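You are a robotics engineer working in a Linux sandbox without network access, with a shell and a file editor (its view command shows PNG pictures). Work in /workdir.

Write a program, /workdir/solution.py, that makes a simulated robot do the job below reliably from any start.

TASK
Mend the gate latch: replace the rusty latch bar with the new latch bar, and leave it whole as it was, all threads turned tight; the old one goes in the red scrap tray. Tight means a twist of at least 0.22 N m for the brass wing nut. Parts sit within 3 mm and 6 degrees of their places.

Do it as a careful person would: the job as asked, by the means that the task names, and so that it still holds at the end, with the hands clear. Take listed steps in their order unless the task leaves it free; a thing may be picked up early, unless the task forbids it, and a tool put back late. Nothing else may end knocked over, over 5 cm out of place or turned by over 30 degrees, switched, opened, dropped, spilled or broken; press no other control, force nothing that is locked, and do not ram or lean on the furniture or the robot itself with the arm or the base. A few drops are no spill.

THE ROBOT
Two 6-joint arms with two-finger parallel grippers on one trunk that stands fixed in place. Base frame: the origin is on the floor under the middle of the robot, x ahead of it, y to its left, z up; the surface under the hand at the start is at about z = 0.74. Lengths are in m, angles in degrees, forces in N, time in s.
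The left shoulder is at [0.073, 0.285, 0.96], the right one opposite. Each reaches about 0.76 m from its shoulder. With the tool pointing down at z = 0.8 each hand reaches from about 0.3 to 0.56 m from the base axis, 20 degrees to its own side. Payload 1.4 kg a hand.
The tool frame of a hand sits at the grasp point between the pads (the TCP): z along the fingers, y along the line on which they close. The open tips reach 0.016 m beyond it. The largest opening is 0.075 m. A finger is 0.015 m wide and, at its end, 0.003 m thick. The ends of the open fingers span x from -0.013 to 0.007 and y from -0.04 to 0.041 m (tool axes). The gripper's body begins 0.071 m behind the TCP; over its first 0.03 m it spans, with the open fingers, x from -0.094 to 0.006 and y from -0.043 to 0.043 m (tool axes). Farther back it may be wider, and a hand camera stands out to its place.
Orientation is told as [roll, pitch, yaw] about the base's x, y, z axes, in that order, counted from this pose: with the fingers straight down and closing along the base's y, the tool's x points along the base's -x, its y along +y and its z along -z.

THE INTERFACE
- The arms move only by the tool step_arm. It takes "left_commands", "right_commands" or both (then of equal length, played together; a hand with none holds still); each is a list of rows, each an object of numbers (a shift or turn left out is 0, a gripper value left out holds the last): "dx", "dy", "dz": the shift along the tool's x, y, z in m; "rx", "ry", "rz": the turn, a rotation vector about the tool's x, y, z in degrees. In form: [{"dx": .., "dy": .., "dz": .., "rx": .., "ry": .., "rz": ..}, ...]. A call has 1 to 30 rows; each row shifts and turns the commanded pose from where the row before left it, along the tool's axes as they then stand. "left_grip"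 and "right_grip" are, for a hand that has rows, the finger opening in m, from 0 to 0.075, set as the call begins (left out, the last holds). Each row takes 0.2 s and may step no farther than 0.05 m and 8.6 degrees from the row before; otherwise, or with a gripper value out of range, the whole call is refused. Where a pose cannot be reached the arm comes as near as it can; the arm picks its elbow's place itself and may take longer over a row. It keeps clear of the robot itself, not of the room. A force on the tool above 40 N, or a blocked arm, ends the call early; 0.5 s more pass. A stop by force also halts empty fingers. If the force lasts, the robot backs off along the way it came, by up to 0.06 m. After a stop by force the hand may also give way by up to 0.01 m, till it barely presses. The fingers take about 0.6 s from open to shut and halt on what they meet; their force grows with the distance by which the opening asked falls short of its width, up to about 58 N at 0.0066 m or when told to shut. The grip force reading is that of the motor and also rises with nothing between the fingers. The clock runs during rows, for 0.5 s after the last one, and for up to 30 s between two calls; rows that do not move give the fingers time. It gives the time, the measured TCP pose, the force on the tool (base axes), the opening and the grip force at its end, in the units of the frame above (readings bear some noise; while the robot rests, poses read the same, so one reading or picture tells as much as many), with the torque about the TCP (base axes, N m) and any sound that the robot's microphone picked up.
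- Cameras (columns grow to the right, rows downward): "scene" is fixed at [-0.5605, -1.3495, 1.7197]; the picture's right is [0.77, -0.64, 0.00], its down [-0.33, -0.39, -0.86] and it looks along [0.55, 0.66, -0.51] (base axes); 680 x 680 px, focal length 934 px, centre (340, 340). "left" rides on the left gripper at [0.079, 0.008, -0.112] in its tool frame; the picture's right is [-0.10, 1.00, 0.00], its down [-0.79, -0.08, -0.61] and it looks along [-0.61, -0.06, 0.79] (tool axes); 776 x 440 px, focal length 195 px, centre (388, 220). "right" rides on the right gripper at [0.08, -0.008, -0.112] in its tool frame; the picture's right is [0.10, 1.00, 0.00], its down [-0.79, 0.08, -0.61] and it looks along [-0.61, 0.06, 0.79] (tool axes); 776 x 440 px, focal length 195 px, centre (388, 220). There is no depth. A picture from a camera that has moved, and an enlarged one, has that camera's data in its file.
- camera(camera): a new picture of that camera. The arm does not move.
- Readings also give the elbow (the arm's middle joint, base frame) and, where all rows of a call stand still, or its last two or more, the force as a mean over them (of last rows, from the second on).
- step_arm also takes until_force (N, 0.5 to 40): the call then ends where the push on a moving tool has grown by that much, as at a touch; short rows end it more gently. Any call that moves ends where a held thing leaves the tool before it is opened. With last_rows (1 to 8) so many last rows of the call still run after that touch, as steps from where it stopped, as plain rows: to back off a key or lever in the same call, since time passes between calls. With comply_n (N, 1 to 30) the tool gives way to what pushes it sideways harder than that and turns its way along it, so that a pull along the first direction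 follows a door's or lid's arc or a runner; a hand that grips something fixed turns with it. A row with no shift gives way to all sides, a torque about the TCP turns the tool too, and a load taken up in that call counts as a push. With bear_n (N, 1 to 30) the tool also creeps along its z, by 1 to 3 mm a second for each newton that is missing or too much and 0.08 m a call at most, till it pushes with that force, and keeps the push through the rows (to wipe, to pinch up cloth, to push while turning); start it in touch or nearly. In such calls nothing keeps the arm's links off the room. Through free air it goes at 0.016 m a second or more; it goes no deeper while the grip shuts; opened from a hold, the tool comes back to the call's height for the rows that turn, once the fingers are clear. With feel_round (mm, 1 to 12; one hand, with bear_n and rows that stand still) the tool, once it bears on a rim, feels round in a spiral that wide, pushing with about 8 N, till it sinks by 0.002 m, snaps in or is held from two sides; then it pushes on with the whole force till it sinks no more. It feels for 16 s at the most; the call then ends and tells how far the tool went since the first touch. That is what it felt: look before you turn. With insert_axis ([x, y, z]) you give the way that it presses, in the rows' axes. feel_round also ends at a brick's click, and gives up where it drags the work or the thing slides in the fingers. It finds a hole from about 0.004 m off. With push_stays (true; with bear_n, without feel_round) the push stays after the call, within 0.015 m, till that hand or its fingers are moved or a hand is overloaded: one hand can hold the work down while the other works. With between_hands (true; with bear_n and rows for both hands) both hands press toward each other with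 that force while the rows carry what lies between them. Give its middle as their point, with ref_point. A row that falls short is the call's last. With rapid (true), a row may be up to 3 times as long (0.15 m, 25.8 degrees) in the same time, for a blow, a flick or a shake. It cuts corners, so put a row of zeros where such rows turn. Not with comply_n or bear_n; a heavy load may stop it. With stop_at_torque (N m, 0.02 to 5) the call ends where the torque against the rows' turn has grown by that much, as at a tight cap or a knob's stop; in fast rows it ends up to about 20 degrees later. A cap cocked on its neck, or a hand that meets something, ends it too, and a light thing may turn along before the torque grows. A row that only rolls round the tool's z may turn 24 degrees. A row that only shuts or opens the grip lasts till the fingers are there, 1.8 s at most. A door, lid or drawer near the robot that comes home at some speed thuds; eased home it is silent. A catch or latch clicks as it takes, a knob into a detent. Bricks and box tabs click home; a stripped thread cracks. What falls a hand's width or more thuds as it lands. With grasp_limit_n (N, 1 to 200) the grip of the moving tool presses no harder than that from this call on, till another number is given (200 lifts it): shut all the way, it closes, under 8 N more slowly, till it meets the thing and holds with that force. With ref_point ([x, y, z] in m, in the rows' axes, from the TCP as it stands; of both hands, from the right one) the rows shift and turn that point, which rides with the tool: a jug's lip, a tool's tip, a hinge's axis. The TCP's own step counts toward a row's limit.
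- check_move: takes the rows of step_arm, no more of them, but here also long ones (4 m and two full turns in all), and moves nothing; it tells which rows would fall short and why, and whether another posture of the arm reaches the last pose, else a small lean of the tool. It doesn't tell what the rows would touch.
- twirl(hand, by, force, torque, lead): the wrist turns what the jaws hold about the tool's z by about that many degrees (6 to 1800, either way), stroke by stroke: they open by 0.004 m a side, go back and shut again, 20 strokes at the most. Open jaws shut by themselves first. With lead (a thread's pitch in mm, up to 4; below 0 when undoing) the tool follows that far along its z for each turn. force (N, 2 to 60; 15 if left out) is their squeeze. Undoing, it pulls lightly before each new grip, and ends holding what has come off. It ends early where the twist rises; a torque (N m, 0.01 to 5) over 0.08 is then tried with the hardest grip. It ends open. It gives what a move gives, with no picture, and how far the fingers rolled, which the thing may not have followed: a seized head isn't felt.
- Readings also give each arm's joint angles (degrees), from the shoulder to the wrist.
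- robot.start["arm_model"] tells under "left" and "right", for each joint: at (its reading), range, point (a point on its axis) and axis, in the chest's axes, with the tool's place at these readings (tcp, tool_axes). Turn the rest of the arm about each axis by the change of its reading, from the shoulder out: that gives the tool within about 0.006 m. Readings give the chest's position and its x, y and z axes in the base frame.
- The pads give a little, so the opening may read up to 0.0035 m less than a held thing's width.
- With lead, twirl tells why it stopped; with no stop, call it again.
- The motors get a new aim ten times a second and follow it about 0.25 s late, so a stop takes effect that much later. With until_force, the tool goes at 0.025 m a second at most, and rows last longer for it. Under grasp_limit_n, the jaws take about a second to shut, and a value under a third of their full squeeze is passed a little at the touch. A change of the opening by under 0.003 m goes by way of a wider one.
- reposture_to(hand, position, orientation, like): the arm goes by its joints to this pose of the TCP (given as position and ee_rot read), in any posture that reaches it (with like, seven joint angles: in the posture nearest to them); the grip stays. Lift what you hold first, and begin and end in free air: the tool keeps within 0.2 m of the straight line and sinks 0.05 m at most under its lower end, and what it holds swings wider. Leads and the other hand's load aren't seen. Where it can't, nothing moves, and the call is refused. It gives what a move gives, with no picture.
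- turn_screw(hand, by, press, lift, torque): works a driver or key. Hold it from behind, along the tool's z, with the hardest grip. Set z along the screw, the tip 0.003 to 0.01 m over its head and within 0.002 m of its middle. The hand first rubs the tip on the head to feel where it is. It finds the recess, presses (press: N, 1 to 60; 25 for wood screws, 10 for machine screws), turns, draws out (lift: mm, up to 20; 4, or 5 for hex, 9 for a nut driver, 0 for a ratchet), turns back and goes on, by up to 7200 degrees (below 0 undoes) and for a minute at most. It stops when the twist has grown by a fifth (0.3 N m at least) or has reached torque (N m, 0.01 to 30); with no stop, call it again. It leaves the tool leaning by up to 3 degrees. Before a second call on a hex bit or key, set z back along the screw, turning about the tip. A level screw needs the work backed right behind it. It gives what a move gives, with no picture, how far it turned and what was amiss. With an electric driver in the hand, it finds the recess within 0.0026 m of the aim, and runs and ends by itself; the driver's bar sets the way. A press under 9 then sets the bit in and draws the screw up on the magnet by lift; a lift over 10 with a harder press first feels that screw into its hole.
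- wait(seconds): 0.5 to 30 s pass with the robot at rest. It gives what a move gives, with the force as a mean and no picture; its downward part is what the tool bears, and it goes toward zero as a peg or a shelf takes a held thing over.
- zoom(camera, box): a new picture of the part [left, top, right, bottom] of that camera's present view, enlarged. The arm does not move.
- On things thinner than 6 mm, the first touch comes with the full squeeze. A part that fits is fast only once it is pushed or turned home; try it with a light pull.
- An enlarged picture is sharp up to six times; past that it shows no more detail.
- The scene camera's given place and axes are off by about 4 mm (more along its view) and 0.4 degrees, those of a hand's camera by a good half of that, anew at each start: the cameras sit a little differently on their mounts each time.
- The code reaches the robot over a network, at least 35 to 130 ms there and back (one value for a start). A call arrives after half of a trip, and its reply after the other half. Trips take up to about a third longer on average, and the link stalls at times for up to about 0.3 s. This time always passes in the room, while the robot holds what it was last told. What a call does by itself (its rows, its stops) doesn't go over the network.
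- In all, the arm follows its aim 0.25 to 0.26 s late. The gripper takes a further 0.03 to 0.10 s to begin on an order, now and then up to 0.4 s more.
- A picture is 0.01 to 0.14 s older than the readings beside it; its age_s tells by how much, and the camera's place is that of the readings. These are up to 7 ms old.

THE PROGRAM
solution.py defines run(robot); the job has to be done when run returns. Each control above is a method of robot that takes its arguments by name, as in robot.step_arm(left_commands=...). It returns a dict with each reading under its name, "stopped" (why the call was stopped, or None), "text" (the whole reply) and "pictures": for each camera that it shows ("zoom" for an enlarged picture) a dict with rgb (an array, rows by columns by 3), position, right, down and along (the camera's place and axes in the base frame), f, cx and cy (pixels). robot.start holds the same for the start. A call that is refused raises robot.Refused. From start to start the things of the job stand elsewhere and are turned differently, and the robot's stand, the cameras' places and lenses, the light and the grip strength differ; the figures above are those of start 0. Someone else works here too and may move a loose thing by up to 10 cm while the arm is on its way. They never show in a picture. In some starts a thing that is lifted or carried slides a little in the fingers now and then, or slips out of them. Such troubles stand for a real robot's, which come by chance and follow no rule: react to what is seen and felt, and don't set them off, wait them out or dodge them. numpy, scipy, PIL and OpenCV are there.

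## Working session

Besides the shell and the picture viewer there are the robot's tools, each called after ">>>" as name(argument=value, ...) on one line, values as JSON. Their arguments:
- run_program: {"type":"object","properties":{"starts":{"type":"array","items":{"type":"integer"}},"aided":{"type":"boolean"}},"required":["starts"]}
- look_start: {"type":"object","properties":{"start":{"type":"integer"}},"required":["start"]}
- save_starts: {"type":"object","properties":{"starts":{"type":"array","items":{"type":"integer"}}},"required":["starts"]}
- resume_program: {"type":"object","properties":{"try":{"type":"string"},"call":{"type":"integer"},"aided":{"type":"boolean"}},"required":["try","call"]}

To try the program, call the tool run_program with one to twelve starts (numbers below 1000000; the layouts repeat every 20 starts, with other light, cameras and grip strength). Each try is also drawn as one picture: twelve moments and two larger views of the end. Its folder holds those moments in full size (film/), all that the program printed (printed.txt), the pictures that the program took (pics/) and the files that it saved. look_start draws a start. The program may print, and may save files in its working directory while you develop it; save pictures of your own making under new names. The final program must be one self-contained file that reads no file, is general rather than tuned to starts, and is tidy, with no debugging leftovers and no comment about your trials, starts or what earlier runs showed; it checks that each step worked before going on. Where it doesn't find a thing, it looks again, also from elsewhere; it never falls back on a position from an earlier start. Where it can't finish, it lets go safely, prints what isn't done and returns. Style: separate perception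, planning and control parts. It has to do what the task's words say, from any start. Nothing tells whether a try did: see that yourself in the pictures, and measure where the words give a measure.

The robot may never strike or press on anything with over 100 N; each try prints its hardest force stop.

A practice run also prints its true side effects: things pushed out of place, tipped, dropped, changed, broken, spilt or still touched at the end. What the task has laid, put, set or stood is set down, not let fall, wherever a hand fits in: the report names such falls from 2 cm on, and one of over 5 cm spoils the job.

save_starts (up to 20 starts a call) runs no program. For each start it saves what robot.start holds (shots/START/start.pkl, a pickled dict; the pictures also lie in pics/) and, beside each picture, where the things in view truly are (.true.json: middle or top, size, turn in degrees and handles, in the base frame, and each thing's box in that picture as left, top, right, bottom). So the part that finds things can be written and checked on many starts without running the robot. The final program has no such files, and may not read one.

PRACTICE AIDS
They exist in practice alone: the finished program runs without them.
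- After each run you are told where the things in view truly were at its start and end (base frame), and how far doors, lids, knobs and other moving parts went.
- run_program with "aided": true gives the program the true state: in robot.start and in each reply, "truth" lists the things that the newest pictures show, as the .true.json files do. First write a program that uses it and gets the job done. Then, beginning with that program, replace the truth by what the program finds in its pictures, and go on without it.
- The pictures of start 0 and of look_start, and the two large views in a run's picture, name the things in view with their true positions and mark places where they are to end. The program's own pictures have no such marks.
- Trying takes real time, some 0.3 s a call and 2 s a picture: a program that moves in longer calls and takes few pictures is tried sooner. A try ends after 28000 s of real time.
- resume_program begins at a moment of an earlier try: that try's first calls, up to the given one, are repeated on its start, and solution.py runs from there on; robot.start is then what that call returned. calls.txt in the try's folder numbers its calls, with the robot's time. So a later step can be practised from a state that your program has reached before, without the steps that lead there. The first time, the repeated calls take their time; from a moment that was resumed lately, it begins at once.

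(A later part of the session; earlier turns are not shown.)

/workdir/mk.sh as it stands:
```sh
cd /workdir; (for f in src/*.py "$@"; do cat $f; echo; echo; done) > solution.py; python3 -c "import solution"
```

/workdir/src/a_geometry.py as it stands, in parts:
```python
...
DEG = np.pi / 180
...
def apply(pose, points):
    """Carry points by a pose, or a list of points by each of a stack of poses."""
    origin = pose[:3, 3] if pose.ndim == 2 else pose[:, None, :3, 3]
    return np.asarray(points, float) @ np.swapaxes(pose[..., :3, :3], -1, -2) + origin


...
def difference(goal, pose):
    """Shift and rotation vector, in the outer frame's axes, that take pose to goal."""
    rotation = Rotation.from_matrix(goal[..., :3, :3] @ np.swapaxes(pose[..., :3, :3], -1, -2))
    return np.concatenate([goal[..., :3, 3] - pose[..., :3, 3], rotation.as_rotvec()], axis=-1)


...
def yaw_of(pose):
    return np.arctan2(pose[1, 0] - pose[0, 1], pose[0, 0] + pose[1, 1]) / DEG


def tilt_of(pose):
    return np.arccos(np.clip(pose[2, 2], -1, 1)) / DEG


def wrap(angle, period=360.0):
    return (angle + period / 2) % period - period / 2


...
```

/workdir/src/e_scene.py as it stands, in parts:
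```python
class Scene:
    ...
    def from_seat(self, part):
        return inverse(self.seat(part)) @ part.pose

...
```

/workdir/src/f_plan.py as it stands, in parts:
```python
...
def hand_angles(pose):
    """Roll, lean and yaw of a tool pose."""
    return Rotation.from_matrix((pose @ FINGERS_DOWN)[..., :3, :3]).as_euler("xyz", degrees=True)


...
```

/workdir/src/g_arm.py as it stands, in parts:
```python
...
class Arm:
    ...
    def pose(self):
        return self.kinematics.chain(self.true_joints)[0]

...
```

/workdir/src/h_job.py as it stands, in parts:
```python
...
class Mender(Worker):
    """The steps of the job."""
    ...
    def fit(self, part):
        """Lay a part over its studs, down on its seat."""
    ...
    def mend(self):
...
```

```bash
cd /workdir && cat > dev.py <<'E'
import pickle as _pk, time as _time, traceback as _tb
np.set_printoptions(suppress=True, linewidth=170, precision=1)
U = np.array([1e3] * 3 + [1 / DEG] * 3)
_out = open('trace.txt', 'w') if __name__ != 'solution' or not __import__('os').path.exists('mk.sh') else open('/dev/null', 'w')
class Spy:
    me = None
    def __init__(s, robot):
        s.r, s.start, s.Refused, s.log, s.n, s.clock, s.pics = robot, robot.start, robot.Refused, [], 0, 0, 0
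        Spy.me = s; s.last = robot.start; s.notes = []
    def __getattr__(s, name):
        def call(**kw):
            o = getattr(s.r, name)(**kw); s.n += 1; s.last = o; s.pics += name in ('zoom', 'camera')
            s.clock = o.get('clock', s.clock)
            s.log.append((name, kw, {k: v for k, v in o.items() if k != 'pictures'}))
            if name in ('step_arm', 'twirl', 'wait'):
                ex = [l for l in o['text'].split('\n') if not l.startswith(('left_', 'right_', 'chest', 'clock', 'left joints', 'right joints'))]
                if ex: note('!!', ex)
            return o
        return call
def say(*a):
    s = Spy.me
    print(f'[{s.n} {s.clock:.0f}s]' if s else '', *a, file=_out, flush=True)
def note(*a):
    say(*a)
    if Spy.me: Spy.me.notes.append(f'[{Spy.me.n}] ' + ' '.join(map(str, a)))
def hook(cls, name, after=None, before=None):
    if not hasattr(cls, name): return
    f = getattr(cls, name)
    def g(*a, **k):
        if before: before(*a, **k)
        r = f(*a, **k)
        if after: after(r, *a, **k)
        return r
    setattr(cls, name, g)
TN = {'rusty bar': 'rusty latch bar', 'new bar': 'new latch bar', 'rosette': 'iron rosette', 'strap': 'guide strap', 'scrap tray': 'red scrap tray', 'leaflet': 'gate latch leaflet', 'latch board': 'latch board'}
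def terr(sc, th):
    T = Spy.me.last.get('truth') if Spy.me else None
    if not T or th.pose is None: return ''
    c = apply(th.pose, (th.kind.solid.points.min(0) + th.kind.solid.points.max(0)) / 2)
    ts = [t for t in T if t['name'] == TN.get(th.name, 'brass wing nut') and 'centre' in t]
    if not ts: return ''
    t = min(ts, key=lambda t: np.linalg.norm(c - t['centre']))
    return f"err{(c - t['centre']) * 1e3} yaw{wrap(yaw_of(th.pose) - t['yaw'], 90):.1f} tilt{t['tilt']}"
def rel(sc, th):
    if th.pose is None: return None
    p = sc.from_seat(th) if th.seat is not None else th.pose
    return np.r_[p[:3, 3] * 1e3, tilt_of(p), yaw_of(p)]
_last = []
hook(Scene, '_judge', lambda r, *a, **k: _last.append((round(r.support, 2), r.count)))
def _m(tag):
    def f(r, sc, view, th, *a, **k):
        say(' ', tag, th.name, r, sorted(_last)[::-1][:3], rel(sc, th), terr(sc, th)); _last.clear()
    return f
hook(Scene, 'measure', _m('measure')); hook(Scene, 'seek', _m('seek'))
_upd = []
hook(Calibration, 'update', lambda r, c, p, fit, **k: _upd.append(f'{fit.support:.2f}/{fit.count}/{r}'))
def _al(r, sc, arm, view):
    say('  align', arm.side, r, _upd, rel(sc, sc.board), terr(sc, sc.board)); _upd.clear()
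hook(Scene, 'align', _al)
hook(Arm, '_send', lambda r, a, poses, grip=None, **k: say('   arm', a.side[0], len(poses), 'at', np.r_[a.pose[:3, 3] * 1e3, hand_angles(a.pose)], 'off', difference(a.pose, a.aim) * U, f'o{a.opening * 1e3:.1f}', 'F', a.force, f'T{a.torque[2]:.2f}'))
for _n in ('survey', 'unscrew', 'screw_tight', 'lay_aside', 'scrap', 'fit', 'recover', 'start_thread', 'find', 'take', 'put', 'thread_on', 'rest', 'press_down', 'let_go', 'inspect', 'set_upright', 'relay', 'straighten'):
    hook(Mender, _n, before=lambda s, *a, _n=_n, **k: say('==', _n, *[getattr(x, 'name', getattr(x, 'side', '')) for x in a]))
hook(Mender, 'comes_off', lambda r, *a: say('  comes_off', r))
hook(Planner, 'turning', lambda r, *a, **k: say('  turning', r.arm.side, r.lean, r.period, f'{r.low:.0f} {r.high:.0f} c{r.cost:.1f}'))
hook(Planner, 'transfer', lambda r, s, part, *a, **k: say('  transfer', r.arm.side, hand_angles(part.pose @ r.grasp), hand_angles(r.target @ r.grasp), f'c{r.cost:.1f}'))
hook(Trouble, '__init__', before=lambda s, *a: note('TROUBLE', *a))
def go(m):
    m.mend()
def run(robot):
    spy = Spy(robot); t0 = _time.process_time()
    try:
        go(Mender(spy))
    except Exception:
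        print(_tb.format_exc()[-700:])
    _pk.dump(spy.log, open('log.pkl', 'wb'))
    print('\n'.join(spy.notes)[-600:]); print(f'calls {spy.n} pics {spy.pics} clock {spy.clock} cpu {_time.process_time() - t0:.0f}')
E
sh mk.sh dev.py
```

```text
(no output)
```

>>> run_program(starts=[0,1,6], aided=true)

```text
start 0: the program ran to its end; ended at 683 s after 525 calls; force stops 0; side effects: none; picture: runs/009_start0/film.png
truly, at the start (base frame, m): latch board middle [0.378, -0.193, 0.772], turned -96.0 degrees; new latch bar middle [0.395, -0.507, 0.758], turned 48.0 degrees; iron rosette middle [0.392, -0.069, 0.789], turned -96.0 degrees; guide strap middle [0.372, -0.248, 0.79], turned -6.0 degrees; brass wing nut middle [0.392, -0.069, 0.803], turned -96.0 degrees; brass wing nut middle [0.338, -0.244, 0.805], turned -96.0 degrees; brass wing nut middle [0.406, -0.251, 0.805], turned -96.0 degrees; rusty latch bar middle [0.379, -0.183, 0.795], turned -96.0 degrees; red scrap tray top [0.39, 0.065, 0.744], turned -90.0 degrees; red scrap tray middle [0.39, 0.065, 0.755], turned -90.0 degrees; gate latch leaflet middle [0.575, -0.242, 0.888], turned -88.0 degrees; beeswax candle middle [0.285, 0.314, 0.783], turned -90.0 degrees; beeswax candle middle [0.285, 0.362, 0.783], turned -90.0 degrees; beeswax candle middle [0.285, 0.41, 0.783], turned -90.0 degrees
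truly, at the end (base frame, m): latch board middle [0.377, -0.193, 0.772], turned -96.0 degrees; new latch bar middle [0.377, -0.183, 0.795], turned -96.0 degrees; iron rosette middle [0.39, -0.069, 0.789], turned -96.0 degrees; guide strap middle [0.361, -0.339, 0.772], turned -6.0 degrees; brass wing nut middle [0.344, -0.049, 0.778], turned -96.0 degrees; brass wing nut middle [0.33, -0.177, 0.778], turned -96.0 degrees; brass wing nut middle [0.338, -0.113, 0.778], turned -97.0 degrees; rusty latch bar middle [0.393, 0.063, 0.762], turned 179.0 degrees; red scrap tray top [0.39, 0.065, 0.744], turned -90.0 degrees; beeswax candle middle [0.285, 0.314, 0.783], turned -90.0 degrees; beeswax candle middle [0.285, 0.362, 0.783], turned -90.0 degrees; beeswax candle middle [0.285, 0.41, 0.783], turned -90.0 degrees; gate latch leaflet middle [0.575, -0.242, 0.888], turned -88.0 degrees; beeswax candle middle [0.285, 0.458, 0.783], turned -90.0 degrees; beeswax candle middle [0.285, 0.506, 0.783], turned -90.0 degrees; red scrap tray middle [0.39, 0.065, 0.755], turned -90.0 degrees
Trouble: the tray is not under the hand
Trouble: the rosette does not sit right
Trouble: the rosette does not sit right
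Trouble: the rosette does not sit right
[325] TROUBLE the tray is not under the hand
[395] TROUBLE the rosette does not sit right
[431] TROUBLE the rosette does not sit right
[514] TROUBLE the rosette does not sit right
calls 525 pics 146 clock 683.0 cpu 47

start 1: the program ran to its end; ended at 647 s after 438 calls; force stops 0; side effects: none; picture: runs/009_start1/film.png
truly, at the start (base frame, m): latch board middle [0.347, -0.125, 0.772], turned -112.0 degrees; new latch bar middle [0.427, -0.416, 0.758], turned 2.0 degrees; iron rosette middle [0.395, -0.01, 0.789], turned -112.0 degrees; guide strap middle [0.327, -0.176, 0.79], turned -22.0 degrees; brass wing nut middle [0.395, -0.01, 0.803], turned -112.0 degrees; brass wing nut middle [0.295, -0.163, 0.805], turned -112.0 degrees; brass wing nut middle [0.358, -0.189, 0.805], turned -112.0 degrees; rusty latch bar middle [0.351, -0.116, 0.795], turned -112.0 degrees; red scrap tray top [0.39, 0.165, 0.744], turned -90.0 degrees; gate latch leaflet middle [0.574, -0.117, 0.888], turned -89.0 degrees; red scrap tray middle [0.39, 0.165, 0.755], turned -90.0 degrees; beeswax candle middle [0.285, 0.414, 0.783], turned -90.0 degrees; beeswax candle middle [0.285, 0.462, 0.783], turned -90.0 degrees
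truly, at the end (base frame, m): latch board middle [0.348, -0.126, 0.772], turned -112.0 degrees; new latch bar middle [0.352, -0.116, 0.795], turned -112.0 degrees; iron rosette middle [0.395, -0.01, 0.789], turned -114.0 degrees; guide strap middle [0.293, -0.261, 0.772], turned -22.0 degrees; brass wing nut middle [0.355, 0.018, 0.778], turned 66.0 degrees; brass wing nut middle [0.307, -0.097, 0.778], turned -113.0 degrees; brass wing nut middle [0.395, -0.135, 0.778], turned -113.0 degrees; rusty latch bar middle [0.38, 0.165, 0.762], turned 180.0 degrees; red scrap tray top [0.39, 0.165, 0.744], turned -90.0 degrees; gate latch leaflet middle [0.574, -0.117, 0.888], turned -89.0 degrees; red scrap tray middle [0.39, 0.165, 0.755], turned -90.0 degrees
Trouble: the rusty bar is not in the tray
Trouble: the right arm fell short: stopped in row 9 (right hand): the held thing left the tool; the commanded pose is now the measured one
Trouble: the fingers have not got the rosette
Trouble: the fingers have not got the rosette
[346] TROUBLE the rusty bar is not in the tray
[389] !! ['stopped in row 9 (right hand): the held thing left the tool; the commanded pose is now the measured one']
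[389] TROUBLE the right arm fell short: stopped in row 9 (right hand): the held thing left the tool; the commanded pose is now the measured one
[408] TROUBLE the fingers have not got the rosette
[427] TROUBLE the fingers have not got the rosette
calls 438 pics 119 clock 647.3 cpu 42

start 6: the program ran to its end; ended at 1056 s after 738 calls; force stops 0; side effects: none; picture: runs/009_start6/film.png
truly, at the start (base frame, m): latch board middle [0.35, -0.102, 0.772], turned -88.0 degrees; new latch bar middle [0.411, -0.385, 0.758], turned -138.0 degrees; iron rosette middle [0.344, 0.023, 0.789], turned -88.0 degrees; guide strap middle [0.352, -0.157, 0.79], turned 2.0 degrees; brass wing nut middle [0.344, 0.023, 0.803], turned -88.0 degrees; brass wing nut middle [0.318, -0.158, 0.805], turned -88.0 degrees; brass wing nut middle [0.386, -0.155, 0.805], turned -88.0 degrees; rusty latch bar middle [0.349, -0.092, 0.795], turned -88.0 degrees; red scrap tray top [0.44, 0.165, 0.744], turned -90.0 degrees; red scrap tray middle [0.44, 0.165, 0.755], turned -90.0 degrees; gate latch leaflet middle [0.608, -0.131, 0.888], turned -85.0 degrees; beeswax candle middle [0.335, 0.414, 0.783], turned -90.0 degrees; beeswax candle middle [0.335, 0.462, 0.783], turned -90.0 degrees; brass spacer middle [0.205, 0.45, 0.757], turned -90.0 degrees; beeswax candle middle [0.335, 0.51, 0.783], turned -90.0 degrees
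truly, at the end (base frame, m): latch board middle [0.349, -0.102, 0.772], turned -88.0 degrees; new latch bar middle [0.348, -0.092, 0.795], turned -88.0 degrees; iron rosette middle [0.344, 0.022, 0.789], turned -88.0 degrees; guide strap middle [0.352, -0.157, 0.79], turned 2.0 degrees; brass wing nut middle [0.344, 0.023, 0.803], turned 1.0 degrees; brass wing nut middle [0.317, -0.159, 0.805], turned -21.0 degrees; brass wing nut middle [0.385, -0.156, 0.805], turned -27.0 degrees; rusty latch bar middle [0.424, 0.152, 0.762], turned 180.0 degrees; red scrap tray top [0.44, 0.165, 0.744], turned -90.0 degrees; beeswax candle middle [0.335, 0.414, 0.783], turned -90.0 degrees; gate latch leaflet middle [0.608, -0.131, 0.888], turned -85.0 degrees; beeswax candle middle [0.335, 0.462, 0.783], turned -90.0 degrees; brass spacer middle [0.205, 0.45, 0.757], turned -90.0 degrees; brass candle cup middle [0.128, 0.45, 0.757], turned -90.0 degrees; beeswax candle middle [0.335, 0.51, 0.783], turned -90.0 degrees; iron ball middle [0.205, 0.535, 0.76], turned -90.0 degrees
Trouble: the tray is not under the hand
[329] TROUBLE the tray is not under the hand
[436] TROUBLE no arm has room to carry the pivot wing nut
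[436] TROUBLE no arm has room to carry the pivot wing nut
[544] TROUBLE no arm has room to carry the near wing nut
[544] TROUBLE no arm has room to carry the near wing nut
[643] TROUBLE no arm has room to carry the far wing nut
calls 738 pics 174 clock 1055.6 cpu 45
```

```bash
cd /workdir; cat > tr.sh <<'E'
# tr.sh RUN_START FROM TO [grep-v]
awk -v a=$2 -v b=$3 '{n=substr($1,2)+0} n>=a && n<=b' runs/$1/trace.txt | grep -vE "${4:-^$}" | tr -s ' ' | sed 's/\[ /[/g; s/ \]/]/g'
E
sh tr.sh 009_start0 0 50 | cut -c1-170; echo; sh tr.sh 009_start0 305 400 | cut -c1-170
```

```text
[0 0s] == survey
[3 0s] align right True ['0.94/171/True', '0.96/148/True', '0.95/158/True', '0.99/182/True', '0.87/380/True'] [376.5 -196.6 740. 0. -98.1] err[-1.5 -3.6 0.] yaw-2.1 tilt0
[3 0s] seek leaflet True [(0.91, 79), (0.84, 70), (0.83, 69)] [572.3 -252.1 744.7 2.6 -88.4] err[-26. -14.5 4.4] yaw-0.4 tilt0
[3 0s] == rest right
[4 5s] arm r 10 at [238.1 -521.1 949.3 -0.2 0.3 -45.1] off [-1.9 -1.1 -0.7 0. 0.4 -0.1] o75.0 F [-0.9 1.7 -0.1] T-0.02
[5 7s] arm l 6 at [342.5 -78. 918.8 -0.1 -11.7 -0.] off [-0.9 -0.2 -1.2 -0.1 0.3 -0.] o75.0 F [-4.9 5.8 -2.5] T-0.04
[6 7s] align left True ['0.82/391/True'] [373.4 -193.3 740. 0. -96.5] err[-4.6 -0.3 0.] yaw-0.5 tilt0
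[6 7s] == rest right
[7 11s] arm l 8 at [380.8 -69.2 864.8 0.8 -0.6 60.] off [-0.8 2.6 -5.2 0.9 0.4 -0.] o75.0 F [3.4 -3.4 -1.8] T-0.06
[8 11s] align left True ['0.96/169/True'] [373.6 -193.7 740. 0. -96.5] err[-4.4 -0.7 0.] yaw-0.5 tilt0
[8 11s] == rest right
[9 14s] arm l 14 at [358.9 -98.1 869.1 0. -11.8 -59.9] off [-0.6 0.3 -0.9 0.1 0.1 0.1] o75.0 F [3. -3.8 1.5] T0.00
[10 14s] align left True ['0.96/295/True'] [373.7 -193.7 740. 0. -96.6] err[-4.3 -0.7 0.] yaw-0.6 tilt0
[10 14s] == rest right
[11 16s] arm l 7 at [362.1 -24.4 948.1 -0. -11.9 -0.3] off [-0.5 0.1 -1.9 -0. 0.1 -0.3] o75.0 F [4. -5.8 3.] T0.01
[12 16s] align left True ['0.93/291/True'] [373.8 -193.8 740. 0. -96.7] err[-4.2 -0.8 0.] yaw-0.7 tilt0
[13 16s] align left True ['0.95/381/True'] [373.8 -193.9 740. 0. -96.7] err[-4.2 -0.9 0.] yaw-0.7 tilt0
[13 16s] seek leaflet True [(0.82, 219), (0.81, 224), (0.81, 219)] [655.5 -364.7 738.1 0.3 -87.3] err[63.3 -123.6 -1.3] yaw0.7 tilt0
[13 16s] seek scrap tray True [(0.97, 169), (0.97, 168), (0.96, 179)] [364.7 65.1 740.7 3.6 179.8] err[-25.1 -0.8 0.2] yaw-0.2 tilt0
[13 16s] == rest left
[14 21s] arm l 13 at [261.3 320.1 950.5 0.3 -0.4 0.2] off [1.3 0.1 0.5 0.3 -0.4 0.2] o75.0 F [3.3 -1.6 0.7] T0.05
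[15 24s] arm r 10 at [362. -292.7 918.9 -0. -0.3 -0.4] off [-0.1 0.6 -1.1 -0. -0.3 -0.4] o75.0 F [-5.2 -1. -0.8] T-0.03
[16 24s] align right True ['0.98/348/True'] [372.9 -194.3 740. 0. -96.9] err[-5.1 -1.3 0.] yaw-0.9 tilt0
[16 24s] == rest left
[17 26s] arm r 7 at [364.2 -254.1 869.2 0.1 0.2 59.7] off [-1.5 -0.2 -0.8 -0.1 0.2 -0.3] o75.0 F [-0.8 0.2 1.6] T-0.02
[18 26s] align right True ['0.97/231/True'] [370.8 -195.6 740. 0. -97.1] err[-7.2 -2.6 0.] yaw-1.1 tilt0
[18 26s] == rest left
[19 29s] arm r 12 at [360.3 -275.4 869.3 -0.1 0.1 -59.9] off [-0.6 -0.4 -0.7 -0. 0.2 0.1] o75.0 F [1.9 1.4 -0.1] T0.05
[20 29s] align right True ['0.99/207/True'] [370.3 -195.9 740. 0. -97.2] err[-7.7 -2.9 0.] yaw-1.2 tilt0
[20 29s] == rest left
[21 31s] arm r 7 at [357.9 -296.1 947.7 0. -0. -0.2] off [0.1 -1. -2.3 0. -0. -0.2] o75.0 F [-0.3 -0.1 -1.] T0.00
[22 31s] align right True ['0.97/356/True'] [370.4 -195.8 740. 0. -97.1] err[-7.6 -2.8 0.] yaw-1.1 tilt0
[23 31s] align right True ['0.98/377/True'] [370.4 -195.8 740. 0. -97.1] err[-7.6 -2.8 0.] yaw-1.1 tilt0
[23 31s] seek leaflet True [(0.96, 109), (0.78, 71), (0.65, 115)] [564.8 -247. 744.5 0.2 -88.7] err[-27.7 -5.6 5.1] yaw-0.7 tilt0
[23 31s] seek new bar True [(0.87, 177), (0.59, 139), (0.58, 143)] [530.3 -13.5 -38.6 0.6 144.3] err[-10.2 -4.7 -1.7] yaw-0.8 tilt0
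[23 31s] == unscrew pivot wing nut
[23 31s] turning right 0 180 17 205 c0.0
[23 31s] == rest left
[24 38s] arm r 10 at [383.6 -71.1 844.3 0.1 -0.1 -6.7] off [-0.9 0.5 0.3 0.1 -0.1 0.4] o46.0 F [-2.3 -2.5 0.4] T-0.01
[25 38s] align right True ['0.90/243/True'] [369.7 -197. 740. 0. -97.] err[-8.3 -4. 0.] yaw-1.0 tilt0
[25 38s] measure pivot wing nut True [(0.93, 113)] [-0.1 -0.7 0.8 0.9 0.] err[-7.8 -3.9 1.2] yaw-0.9 tilt0
[26 40s] arm r 5 at [383.1 -72.6 814.5 0.8 0.1 -6.6] off [0.3 0.3 1.7 -0. -0.4 0.3] o46.0 F [-0.1 0.1 1.2] T-0.01
[27 40s] align right True ['0.94/196/True'] [369.8 -197. 740. 0. -96.9] err[-8.2 -4. 0.] yaw-0.9 tilt0
[27 40s] measure pivot wing nut True [(0.94, 114)] [-0.3 -0.2 -0.2 1.2 0.5] err[-7.4 -3.9 0.2] yaw-0.4 tilt0
[28 41s] arm r 1 at [382.9 -72.4 812. 1.1 0.1 -6.6] off [-0.3 0.4 0.2 -0.1 -0. -0.1] o46.0 F [-0.3 -0.1 0.3] T-0.05
[29 41s] align right True ['0.95/190/True'] [370. -196.9 740. 0. -96.9] err[-8. -3.9 0.] yaw-0.9 tilt0
[29 41s] measure pivot wing nut True [(0.93, 113)] [-0.7 -0.2 -0.3 1.1 0.5] err[-7.2 -3.3 0.1] yaw-0.4 tilt0
[30 42s] arm r 1 at [382.9 -71.8 811.4 1.2 0.2 -6.4] off [-0.3 1.1 -0.4 0. 0.1 0.1] o34.5 F [0.1 0.3 0.6] T0.00
[31 44s] arm r 8 at [385.2 -73. 813.4 0.6 -0.7 108.3] off [-0.2 1.3 1.2 0.5 0.8 -0.] o34.5 F [6.5 5.7 0.9] T-0.06
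[32 46s] arm r 1 at [385.6 -72.9 813.3 0.4 -0.3 108.4] off [0.1 1.4 1.2 0.1 0.4 0.1] o45.5 F [2.6 1.6 -0.2] T0.05
[33 49s] arm r 13 at [383.6 -71.1 810.9 -0.4 -0.3 -71.9] off [-0.9 0.3 -1.3 -0.4 0.3 0.1] o45.5 F [3. 2. 0.2] T0.03
[34 49s] align right True ['0.93/152/True'] [370.1 -197. 740. 0. -96.8] err[-7.9 -4. 0.] yaw-0.8 tilt0
[34 49s] measure pivot wing nut True [(0.88, 122)] [-0.3 -0.2 0.5 0.1 114.8] err[-7.2 -3.5 -0.1] yaw-0.0 tilt0
[35 50s] arm r 1 at [383.5 -71.6 810.7 -0.5 -0.1 -71.9] off [-1. -0.2 -1.6 -0.2 0.4 0.1] o45.5 F [3.6 1.8 -1.3] T0.05
[36 50s] arm r 1 at [383.6 -71.8 810.9 -0.5 -0.2 -72.] off [-1. -0.3 -1.4 -0.3 0.4 0.1] o45.5 F [0. 0.2 -0.8] T0.04
[37 51s] arm r 1 at [384.3 -71.3 811.4 -0.1 -0.1 -72.2] off [-0.2 0.1 -1. -0.1 0.1 -0.2] o34.5 F [2.1 1. -0.3] T-0.03
[38 54s] arm r 13 at [385.7 -73.5 813.1 -0. 0.3 107.3] off [0.2 0.8 0.1 -0.2 -0.1 -1.] o34.5 F [-0.5 1.5 -0.2] T-0.09
[39 56s] arm r 1 at [385. -73.7 812. 0.2 0.2 108.2] off [-0.4 0.5 -1. -0.3 0.1 -0.1] o46.5 F [1.4 1.5 -1.7] T-0.03
[40 59s] arm r 13 at [382.6 -70.7 812.3 -0.5 0. -71.6] off [-1.9 0.8 -0.7 -0.1 0.4 0.2] o46.5 F [5.2 1.5 -1.3] T0.07
[41 59s] align right True ['0.93/147/True'] [370.1 -196.9 740. 0. -96.8] err[-7.9 -3.9 0.] yaw-0.8 tilt0
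[41 59s] measure pivot wing nut True [(0.93, 129)] [-0. -0.1 0.6 0.2 -65.7] err[-7. -3.8 -0.] yaw-0.5 tilt0
[42 60s] arm r 1 at [383.5 -71.6 811.7 -0.4 -0.1 -72.5] off [-1. -0.2 -1. -0.2 0.4 0.] o46.5 F [0.4 -0.9 -0.2] T0.04
[43 61s] arm r 1 at [383.9 -71.3 811.7 -0.2 0. -72.5] off [-0.7 0.1 -1.1 -0.1 0.2 -0.] o34.5 F [0.9 0.6 0.] T0.02
[44 64s] arm r 13 at [385.5 -73.5 813.5 -0. 0.2 107.4] off [0. 0.8 0.2 -0.2 -0.1 -0.9] o34.5 F [-0.5 0.8 0.3] T-0.08
[45 65s] arm r 1 at [385.4 -73.3 813. -0. 0.4 108.3] off [-0. 1. -0.4 -0.4 -0.1 -0.] o46.5 F [2.1 1.3 -0.3] T-0.04
[46 68s] arm r 13 at [384.1 -71.9 812.4 -0.5 -0.1 -71.5] off [-0.4 -0.5 -1. -0.2 0.4 0.2] o46.5 F [0.5 0.9 -0.5] T0.06
[47 68s] align right True ['0.93/157/True'] [370.2 -196.9 740. 0. -96.8] err[-7.8 -3.9 0.] yaw-0.8 tilt0
[47 68s] measure pivot wing nut True [(0.88, 129)] [-0. -0.1 1.5 0.1 114.4] err[-6. -3.8 -0.1] yaw-0.4 tilt0
[48 70s] arm r 1 at [384.6 -71.9 812.9 -0.3 0. -71.8] off [0. -0.6 -0.6 -0.1 0.3 0.6] o34.5 F [2. 1.5 -0.1] T0.01
[49 73s] arm r 13 at [385.7 -73.6 814.4 -0.3 0. 108.] off [0.2 0.6 0.3 0.1 -0.3 -0.3] o34.5 F [2.6 3.4 -0.3] T-0.11
[50 74s] arm r 1 at [385. -73.2 814.1 -0.3 0.2 108.1] off [-0.5 1.1 0.1 -0.1 -0.3 -0.2] o46.5 F [1.4 1.3 -0.4] T-0.02

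[305 460s] align right True ['0.88/321/True'] [368.7 -197.8 740. 0. -96.7] err[-8.3 -4.8 0.] yaw-0.7 tilt0
[305 460s] measure rosette True [(0.95, 67)] [0. -1.7 28.1 1.1 0.4] err[-8.4 -3.5 2.1] yaw-0.3 tilt1
[305 460s] == put right 
[305 460s] transfer right [0.9 -7.3 -29.6] [1.3 -8.3 -30.1] c0.3
[305 460s] == rest left
[306 463s] arm r 13 at [412.8 -192.6 796.5 1.3 -8.2 -30.3] off [-1.5 -0.7 -0.2 0. 0.1 -0.2] o34.0 F [-0.7 -0.3 0.4] T0.02
[307 463s] align right True ['0.86/314/True'] [368.6 -197.8 740. 0. -96.7] err[-8.4 -4.8 0.] yaw-0.7 tilt0
[307 463s] measure rosette True [(0.97, 62)] [115.7 47.2 -6.6 0.2 0.] err[-9.4 -4.1 1.4] yaw0.3 tilt0
[307 463s] == press_down right 
[308 465s] arm r 5 at [414.2 -192.1 788.6 1.7 -8.3 -30.5] off [0.2 -0.4 4.7 0.2 -0. -0.1] o34.0 F [0.2 0.9 3.1] T0.03
[308 465s] == let_go right 
[309 466s] arm r 1 at [412.7 -192.6 789.3 1.4 -8. -30.5] off [-1.5 -0.3 0.7 -0. 0.4 -0.] o34.0 F [-1.6 -0.8 -0.4] T0.01
[310 467s] arm r 1 at [413.1 -192.6 789.5 1.4 -8. -30.6] off [-1.1 -0.4 0.8 -0.1 0.4 -0.2] o48.1 F [0.5 0.2 -1.] T0.02
[311 468s] arm r 4 at [415.1 -192.2 819.2 1.5 -8.1 -30.5] off [0.8 0. -1.4 -0.1 0.3 -0.] o48.1 F [0.3 1.5 -1.1] T0.00
[312 468s] align right True ['0.83/359/True'] [368.6 -197.8 740. 0. -96.7] err[-8.4 -4.8 0.] yaw-0.7 tilt0
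[312 468s] measure rosette True [(0.99, 79)] [116.4 46.1 -15.4 0.4 -0.5] err[-9.6 -4.7 1.6] yaw-0.2 tilt0
[312 468s] == scrap rusty bar
[312 468s] == find scrap tray
[312 468s] == rest left
[313 471s] arm r 9 at [364.9 18. 902.3 0.4 -0.6 0.2] off [0.2 3. 2.3 0.4 -0.6 0.2] o75.0 F [-0.9 -1.5 -0.4] T0.00
[314 471s] seek scrap tray True [(0.98, 175), (0.98, 175), (0.93, 160)] [390.3 64.4 738.5 0.7 179.6] err[0.3 -0.7 -2.] yaw-0.4 tilt0
[314 471s] == take rusty bar 
[314 471s] transfer right [0. 0. 23.3] [0.1 0.6 -60.4] c0.5
[314 471s] == rest left
[315 476s] arm r 8 at [369.1 -174.5 837. 0. 0.3 23.3] off [-1. -0.9 -1. -0.1 0.3 0.] o38.0 F [1.9 0.4 -0.6] T-0.01
[316 476s] align right True ['0.83/448/True'] [368.7 -197.8 740. 0. -96.7] err[-8.3 -4.8 0.] yaw-0.7 tilt0
[316 476s] measure rusty bar True [(0.97, 139)] [-0. 0.4 -0.2 0. -0.1] err[-8. -4.8 0.3] yaw-0.8 tilt0
[317 477s] arm r 5 at [370.9 -173.8 806.9 0.1 -0. 23.2] off [0.4 -0.3 1. 0.1 -0. -0.] o38.0 F [0.9 -0.7 1.9] T0.03
[318 477s] align right True ['0.86/382/True'] [368.6 -197.7 740. 0. -96.7] err[-8.4 -4.7 0.] yaw-0.7 tilt0
[318 477s] measure rusty bar True [(0.94, 116)] [-0.2 0.4 -0.4 0.1 -0.1] err[-8. -4.7 0.] yaw-0.7 tilt0
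[319 478s] arm r 1 at [370.9 -173.6 806.8 0.1 -0.1 23.1] off [0.5 -0.2 1.3 0. -0.1 -0.2] o38.0 F [0.8 0.2 1.1] T0.02
[320 479s] arm r 1 at [370.6 -173.6 806.5 0.1 0. 23.] off [0.2 -0.2 0.9 -0. 0. -0.3] o21.4 F [-0.9 -0.3 2.] T-0.01
[321 481s] arm r 8 at [369.4 -173.2 841.8 0.3 0.2 23.] off [-1. 0.2 -2.5 0.1 0.3 -0.3] o21.4 F [-0.7 -0.4 -5.3] T0.01
[322 481s] align right True ['0.89/395/True'] [368.6 -197.7 740. 0. -96.7] err[-8.4 -4.7 0.] yaw-0.7 tilt0
[322 481s] measure rusty bar True [(0.95, 118)] [-0.6 -0. 35. 0.3 -0.1] err[-8.4 -4.2 -0.1] yaw-0.8 tilt0
[322 481s] == put right 
[322 481s] transfer right [0.3 0. 23.] [0.3 0.9 -60.7] c0.2
[322 481s] == rest left
[323 486s] arm r 21 at [405. 65.2 813.5 0.7 1.1 -60.6] off [0.4 -0.1 1.7 0.3 -0.3 0.1] o21.4 F [3.4 2.4 -3.1] T0.01
[324 486s] measure rusty bar True [(0.99, 118)] [-150.5 105.6 7. 1. -83.5] err[-4.3 -4.2 3.4] yaw-0.3 tilt1
[325 486s] seek scrap tray False [(0.0, 176), (0.0, 176), (0.0, 170)] [390.3 64.4 738.5 0.7 179.6] err[0.3 -0.7 -2.] yaw-0.4 tilt0
[325 486s] TROUBLE the tray is not under the hand
[325 486s] == recover
[325 486s] == let_go right 
[326 488s] arm r 1 at [403.3 60.3 808. -0. 0.1 -60.6] off [-1.4 -4.7 -5.5 -1.2 0. -0.] o21.4 F [4.8 4.8 -3.5] T0.00
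[327 489s] arm r 1 at [403.3 63.3 810.3 0.5 1. -60.6] off [-1.4 -1.7 -3.3 -0.2 0. -0.] o33.4 F [2.9 1. -0.9] T0.01
[328 490s] arm r 4 at [405.3 64.9 842.5 0.4 0.9 -60.5] off [0.5 -0.1 -3. -0.3 0.1 0.] o33.4 F [-1.9 -1. -1.7] T0.03
[328 490s] == find rusty bar
[328 490s] == rest left
[329 493s] arm r 8 at [380.9 63.9 900.7 0.1 -11.9 0.] off [0.3 0.1 0.7 0.1 0.1 0.] o74.7 F [3.7 4.2 1.7] T-0.05
[330 493s] seek rusty bar True [(0.93, 151), (0.92, 151), (0.78, 112)] [-145.6 105.8 -31.2 0.5 -84.2] err[-2.9 -2.5 1.4] yaw0.1 tilt0
[330 493s] == scrap rusty bar
[330 493s] == find scrap tray
[330 493s] == rest left
[331 496s] arm r 3 at [363.7 64.9 897.4 -0.4 -11.3 0.3] off [-1.6 0.5 -2.6 -0.4 0.7 0.2] o74.7 F [2.8 1.7 -0.4] T0.05
[332 496s] seek scrap tray True [(0.97, 120), (0.97, 120), (0.97, 120)] [390.3 63.5 739.2 0.3 179.5] err[0.4 -1.5 -1.3] yaw-0.5 tilt0
[332 496s] == fit new bar
[332 496s] == take new bar 
[332 496s] transfer right [-0.3 0.5 77.2] [0. 0. -66.7] c1.4
[332 496s] == rest left
[333 501s] arm r 20 at [371.5 -525.3 799.5 -0.2 0.7 77.2] off [-2.7 -1.2 0.6 -0.1 0.1 -0.] o37.7 F [1.1 -0.1 1.6] T0.00
[334 501s] measure new bar True [(0.98, 122)] [529.9 -15.3 -35.6 0.6 144.5] err[-11.4 -5.8 0.8] yaw-0.2 tilt0
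[335 503s] arm r 4 at [372.1 -525.4 769. 0.2 0.5 77.5] off [-1.2 -0.2 -0.5 -0.1 -0.1 -0.2] o37.7 F [-1.5 0.4 0.9] T0.02
[336 503s] measure new bar True [(0.93, 125)] [529.6 -15. -35.2 0.9 144.6] err[-11.3 -5.2 0.5] yaw-0.1 tilt0
[337 504s] arm r 1 at [371.8 -525.7 769.4 0.3 0.7 77.5] off [-1.7 -1.1 0.1 0.1 -0.1 -0.4] o37.7 F [-1.6 1. 1.2] T0.03
[338 504s] arm r 1 at [373.6 -523.4 769.4 0.4 0.9 78.2] off [0.1 1.3 0.1 -0.1 0.1 0.3] o37.7 F [-1.7 0.8 0.] T-0.03
[339 505s] arm r 1 at [375.1 -524.2 770.3 0.1 0.9 78.] off [1.6 0.5 1. -0.2 -0.2 0.1] o37.7 F [-2.1 1.6 0.7] T-0.02
[340 506s] arm r 1 at [374.9 -524.2 770.6 0.3 0.9 77.9] off [1.4 0.5 1.3 -0.1 -0.1 -0.] o21.4 F [-1.4 2.2 -0.1] T-0.03
[341 507s] arm r 3 at [372.9 -523.5 780.7 0.4 1. 77.9] off [-0.6 1.2 -0.6 -0.2 0. -0.1] o21.4 F [0.1 0.2 -5.9] T0.00
[342 507s] measure new bar True [(0.92, 114)] [529.6 -16. -24.8 0.9 144.5] err[-11. -5.3 0.8] yaw-0.2 tilt0
[342 507s] == thread_on right 
[342 507s] == rest left
[343 514s] arm r 30 at [372.4 -226.3 909.9 0.7 0.6 -43.5] off [0.9 -53.6 66.3 0.7 -0.3 23.1] o21.4 F [4.8 -0.7 -4.1] T0.02
[344 516s] arm r 9 at [371.5 -170.4 844.2 0.1 0.5 -66.8] off [0. 2.2 0.6 0.4 0.1 -0.2] o21.4 F [1. 0.5 -3.1] T0.00
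[345 516s] align right True ['0.87/344/True'] [368.6 -197.8 740. 0. -96.7] err[-8.4 -4.8 0.] yaw-0.7 tilt0
[345 516s] measure new bar True [(0.93, 113)] [-3.9 -3. 39.5 3.1 1.2] err[-8.1 -4.7 -0.6] yaw-0.5 tilt3
[346 517s] arm r 2 at [369.9 -172.6 836.2 -0.2 -2.3 -68.] off [-1.4 -0.1 -1.4 0.2 0.3 -0.1] o21.4 F [0. 0.5 -2.5] T-0.04
[347 517s] align right True ['0.86/319/True'] [368.6 -197.8 740. 0. -96.7] err[-8.4 -4.8 0.] yaw-0.7 tilt0
[347 517s] measure new bar True [(0.95, 113)] [0.3 -1.1 27.3 0.4 -0.2] err[-8.6 -5. -0.4] yaw0.1 tilt0
[348 518s] arm r 1 at [371.2 -172. 836.5 0.2 -2.4 -67.9] off [-0.2 0.5 -0.4 0.3 0. -0.] o21.4 F [-0.7 -1.5 -5.] T-0.02
[349 519s] arm r 1 at [371.5 -171.7 836.4 0.3 -2.6 -67.9] off [0.1 0.8 -0.5 0.1 -0.1 -0.] o21.4 F [1.1 0. -4.] T0.01
[350 520s] arm r 1 at [370.9 -172. 837. -0. -2.6 -67.9] off [-0.4 0.5 0.1 -0. 0.1 -0.1] o21.4 F [-1.4 -0.6 -4.8] T-0.02
[351 520s] arm r 1 at [370.9 -172. 837. 0. -2.6 -67.9] off [-0.4 0.5 0.1 0. 0.1 -0.] o21.4 F [-0.4 0.8 -5.2] T-0.01
[352 521s] arm r 1 at [371. -172. 836.9 0. -2.6 -67.9] off [-0.4 0.5 -0.1 0. 0.1 -0.] o21.4 F [0.3 0.8 -5.] T-0.03
[353 523s] arm r 5 at [370.8 -172.1 830.6 0.1 -2.6 -67.9] off [-0.6 0.4 0.1 0. 0. 0.] o21.4 F [0.3 0.5 -2.9] T-0.01
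[354 523s] align right True ['0.84/308/True'] [368.6 -197.8 740. 0. -96.7] err[-8.4 -4.8 0.] yaw-0.7 tilt0
[354 523s] measure new bar True [(0.95, 113)] [0. -0.4 21.1 0.2 -0.1] err[-7.8 -4.7 -0.1] yaw-0.8 tilt0
[355 525s] arm r 7 at [370.6 -172.5 809.2 0.4 -2.6 -67.9] off [-0.8 0.1 -1.6 -0. -0.1 -0.1] o21.4 F [1.4 0.1 -1.8] T0.01
[356 525s] align right True ['0.88/286/True'] [368.6 -197.7 740. 0. -96.7] err[-8.4 -4.7 0.] yaw-0.7 tilt0
[356 525s] measure new bar True [(0.91, 97)] [0.3 -0.7 -0.4 0.6 -0.1] err[-8.3 -4.8 -0.2] yaw-0.8 tilt0
[356 525s] == press_down right 
[357 526s] arm r 2 at [370.3 -172.7 808.2 0.3 -2.5 -67.9] off [-1.2 -0.1 2.4 -0.3 -0.2 -0.1] o21.4 F [-2.6 -0.6 -0.6] T-0.05
[357 526s] == let_go right 
[358 527s] arm r 1 at [370.2 -173.3 808.4 0.3 -2.8 -68.] off [-0.1 -0.6 0.2 -0.2 -0.1 -0.1] o21.4 F [2.1 -0.6 -0.3] T0.02
[359 528s] arm r 1 at [369.9 -173.5 808.4 0.2 -2.9 -67.9] off [-0.3 -0.8 0.2 -0.4 -0. -0.] o38.4 F [0.9 -0.3 -0.9] T0.02
[360 529s] arm r 4 at [370.9 -173.1 841.2 0.4 -2.8 -67.9] off [0.6 -0.3 1.1 -0.3 -0.2 -0.] o38.4 F [-2.5 -1.1 -0.8] T0.01
[361 529s] align right True ['0.83/425/True'] [368.6 -197.7 740. 0. -96.7] err[-8.4 -4.7 0.] yaw-0.7 tilt0
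[361 529s] measure new bar True [(0.85, 109)] [-0. -0.9 -0.1 0.3 -0.] err[-8.1 -4.8 -0.1] yaw-0.7 tilt0
[361 529s] == fit rosette
[361 529s] == take rosette 
[361 529s] transfer right [0.1 -7.6 -29.7] [-0. -8. -29.2] c0.3
[361 529s] == rest left
[362 532s] arm r 6 at [412.3 -193.1 819.8 0.2 -7.7 -29.6] off [-0.5 0. 0.2 -0. -0.1 0.1] o48.3 F [0. 0.7 1.8] T-0.02
[363 532s] align right True ['0.84/361/True'] [368.6 -197.8 740. 0. -96.7] err[-8.4 -4.8 0.] yaw-0.7 tilt0
[363 532s] measure rosette True [(1.0, 81)] [116.4 46.1 -15.4 0.4 -0.7] err[-9.6 -4.6 1.6] yaw-0.4 tilt0
[364 534s] arm r 5 at [412.6 -193.9 788.1 -0.4 -7.6 -29.8] off [-0.2 -0.9 0.6 -0.2 0.1 0.1] o48.3 F [0.2 0.2 1.2] T0.04
[365 534s] align right True ['0.85/292/True'] [368.6 -197.8 740. 0. -96.7] err[-8.4 -4.8 0.] yaw-0.7 tilt0
[365 534s] measure rosette True [(0.92, 75)] [116.5 46.5 -16.3 0.4 -2.] err[-9.1 -4.8 0.7] yaw-1.7 tilt0
[366 534s] arm r 1 at [413.2 -194. 787. -0.3 -7.9 -31.2] off [-0.1 -0.8 0.2 -0.2 -0.1 0.] o48.3 F [-0.6 -1.2 0.3] T0.00
[367 536s] arm r 1 at [413.1 -193.8 786. -0.2 -8. -31.4] off [-0.1 -0.6 -0.7 -0.1 -0.3 -0.1] o34.3 F [-1.3 0.6 0.7] T0.04
[368 537s] arm r 3 at [412.9 -193.7 797.6 -0.6 -7.7 -31.3] off [-0.4 -0.6 -1.2 -0.3 0.2 -0.1] o34.3 F [-1.1 -0.8 -3.] T0.03
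[369 537s] align right True ['0.84/340/True'] [368.6 -197.8 740. 0. -96.7] err[-8.4 -4.8 0.] yaw-0.7 tilt0
[369 537s] measure rosette True [(0.97, 67)] [117.2 44.6 -4.1 1.1 -1.7] err[-9.1 -4.3 1.9] yaw-0.5 tilt1
[369 537s] == thread_on right 
[369 537s] == rest left
[370 540s] arm r 13 at [380.1 -72.6 829.4 0. -8.4 -29.6] off [-1.5 -0. -0.5 -0.1 0. 0.] o34.3 F [-1.4 -1.4 0.7] T0.02
[371 540s] align right True ['0.88/330/True'] [368.7 -197.8 740. 0. -96.7] err[-8.3 -4.8 0.] yaw-0.7 tilt0
[371 540s] measure rosette True [(0.94, 68)] [-0. -2.2 28.7 0.1 0.2] err[-8.9 -3.4 1.7] yaw-0.5 tilt0
[372 542s] arm r 3 at [381.1 -71.6 822.7 0.2 -8.4 -29.7] off [-0.8 1.1 1.1 0.2 -0.2 0.2] o34.3 F [1. -0.3 1.2] T-0.01
[373 542s] align right True ['0.88/301/True'] [368.7 -197.8 740. 0. -96.7] err[-8.3 -4.8 0.] yaw-0.7 tilt0
[373 542s] measure rosette True [(0.95, 68)] [-1. -0.9 21.1 0.4 0.4] err[-8.5 -3.6 2.1] yaw-0.3 tilt0
[374 543s] arm r 1 at [380.3 -72.1 821.4 -0.2 -8.1 -29.8] off [-1.5 0.6 0.3 0. -0. 0.2] o34.3 F [-1.9 -0.7 -0.6] T0.04
[375 544s] arm r 1 at [381.9 -73.2 821.8 -0.1 -8.2 -30.] off [0.1 -0.5 0.6 0.1 -0.1 -0.] o34.3 F [-3.2 -1.9 -0.1] T-0.04
[376 544s] arm r 1 at [383.1 -72.4 821.4 -0.1 -8.3 -30.2] off [1.2 0.3 0.2 0.1 -0.2 -0.1] o34.3 F [0.3 0. -0.4] T0.04
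[377 545s] arm r 1 at [381.8 -72.9 821.5 -0.4 -8.1 -30.] off [-0.1 -0.2 0.3 -0.1 0.1 -0.] o34.3 F [-0.8 -0.6 0.1] T-0.01
[378 547s] arm r 5 at [382.7 -72.4 819.8 -0.2 -8.3 -30.] off [0.8 0.2 5.1 -0. -0.2 -0.] o34.3 F [1.7 -0.3 4.4] T-0.01
[379 547s] align right True ['0.89/296/True'] [368.7 -197.8 740. 0. -96.7] err[-8.3 -4.8 0.] yaw-0.7 tilt0
[379 547s] measure rosette True [(0.95, 68)] [-0.2 0.8 18.6 0.5 0.1] err[-8.9 -3.6 1.6] yaw-0.6 tilt0
[380 548s] arm r 4 at [382.6 -72. 822.3 -0.4 -8.4 -29.9] off [0.6 0.6 0.8 0.2 -0.4 0.2] o34.3 F [1.5 0. 0.8] T0.03
[381 548s] align right True ['0.88/306/True'] [368.7 -197.8 740. 0. -96.7] err[-8.3 -4.8 0.] yaw-0.7 tilt0
[381 548s] measure rosette True [(0.96, 68)] [-0.3 0.8 20.9 0.4 -0.1] err[-8.9 -3.4 1.9] yaw-0.8 tilt1
[382 549s] arm r 1 at [381.7 -71.7 821.9 -0.3 -8. -29.9] off [-0.1 1. 0.7 -0. 0. -0.] o34.3 F [1.3 1.1 -1.] T0.03
[383 550s] arm r 1 at [381.2 -73.1 820.6 -0.5 -8. -29.8] off [-0.6 -0.4 -0.6 -0.2 0.1 0.1] o34.3 F [1.7 1.1 -0.4] T-0.03
[384 551s] arm r 1 at [381.3 -73. 820.6 -0.4 -8. -29.8] off [-0.5 -0.3 -0.6 -0.1 0.1 0.1] o34.3 F [0.3 -0.5 -1.3] T-0.03
[385 552s] arm r 1 at [381.4 -72.9 820.6 -0.4 -8. -29.8] off [-0.5 -0.2 -0.6 -0.1 0.1 0.1] o34.3 F [-0.2 0.4 -1.6] T-0.05
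[386 552s] arm r 1 at [381.4 -72.9 820.7 -0.4 -8. -29.8] off [-0.4 -0.2 -0.5 -0.1 0.1 0.] o34.3 F [-0.1 -0.3 -0.9] T-0.02
[387 554s] arm r 5 at [381. -72.6 814.8 -0.2 -8. -29.8] off [-0.8 0.1 0.1 0.1 0.1 0.] o34.3 F [0.3 -0.1 0.3] T0.02
[388 554s] align right True ['0.89/270/True'] [368.6 -197.8 740. 0. -96.7] err[-8.4 -4.8 0.] yaw-0.7 tilt0
[388 554s] measure rosette True [(0.96, 66)] [-0.2 -0.7 13.1 0.6 -0.1] err[-8.5 -3.4 1.1] yaw-0.8 tilt0
[389 555s] arm r 4 at [381.6 -73.1 804. 0.3 -7.7 -29.9] off [0.1 -0.4 0.4 -0. 0. -0.3] o34.3 F [-0.2 1.3 1.] T-0.03
[390 555s] align right True ['0.84/213/True'] [368.7 -197.8 740. 0. -96.7] err[-8.3 -4.8 0.] yaw-0.7 tilt0
[390 555s] measure rosette True [(0.83, 53)] [-0. -0.8 2.5 1.3 -0.2] err[-8.5 -4.7 1.5] yaw-0.9 tilt0
[390 555s] == press_down right 
[391 557s] arm r 2 at [381.2 -72.2 802.8 -0.8 -7.3 -29.6] off [-0.7 0.4 4.4 0.4 0.1 -0.1] o34.3 F [-3.2 -2.2 2.1] T0.00
[391 557s] == let_go right 
[392 557s] arm r 1 at [381.1 -71.9 803.6 -0.7 -7.2 -29.6] off [-0. 0.3 0.9 0.2 0. -0.] o34.3 F [0. 0. -1.6] T-0.02
[393 558s] arm r 1 at [381.3 -71.8 803.9 -0.7 -7.3 -29.6] off [0.1 0.4 1.2 0.2 -0.1 -0.] o48.3 F [1.8 0.8 -0.9] T0.02
[394 560s] arm r 4 at [381.2 -72.1 833.2 -0.7 -7.3 -29.6] off [0. 0.1 -1.6 0.1 -0.1 -0.] o48.3 F [-0.1 -0.7 -1.6] T0.01
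[395 560s] align right True ['0.86/374/True'] [368.7 -197.8 740. 0. -96.7] err[-8.3 -4.8 0.] yaw-0.7 tilt0
[395 560s] measure rosette True [(0.85, 74)] [-0. -1.6 2.2 1.8 -0.8] err[-9.2 -4.4 2.2] yaw-1.5 tilt0
[395 560s] TROUBLE the rosette does not sit right
[395 560s] == recover
[395 560s] == let_go right 
[396 560s] arm r 1 at [382.5 -71.3 833.5 -0.5 -7.3 -29.7] off [1.5 1.1 0.9 0.2 -0.2 -0.] o48.3 F [0.7 1.2 0.6] T0.04
[397 561s] arm r 1 at [382.2 -71.5 833.2 -0.6 -7.3 -29.6] off [1.2 0.9 0.7 0.2 -0.1 0.] o60.3 F [0.8 1.4 0.2] T0.02
[398 563s] arm r 4 at [380.3 -72.6 863.5 -0.8 -7.1 -29.7] off [-0.6 -0.2 -1. 0. 0.2 -0.1] o60.3 F [0.3 1. -1.3] T0.02
[398 563s] == find rosette
[398 563s] == rest left
[399 565s] arm r 5 at [382.2 -73.3 900.2 -0.1 -0. -0.] off [0.4 0.1 0.2 -0.1 -0. -0.] o75.0 F [-2.7 -1.1 -0.8] T-0.02
[400 565s] align right True ['0.85/446/True'] [368.7 -197.8 740. 0. -96.7] err[-8.3 -4.8 0.] yaw-0.7 tilt0
[400 565s] seek rosette False [(0.48, 43), (0.0, 40), (0.0, 36)] [-0. -1.6 2.2 1.8 -0.8] err[-9.1 -4.4 2.2] yaw-1.5 tilt0
```

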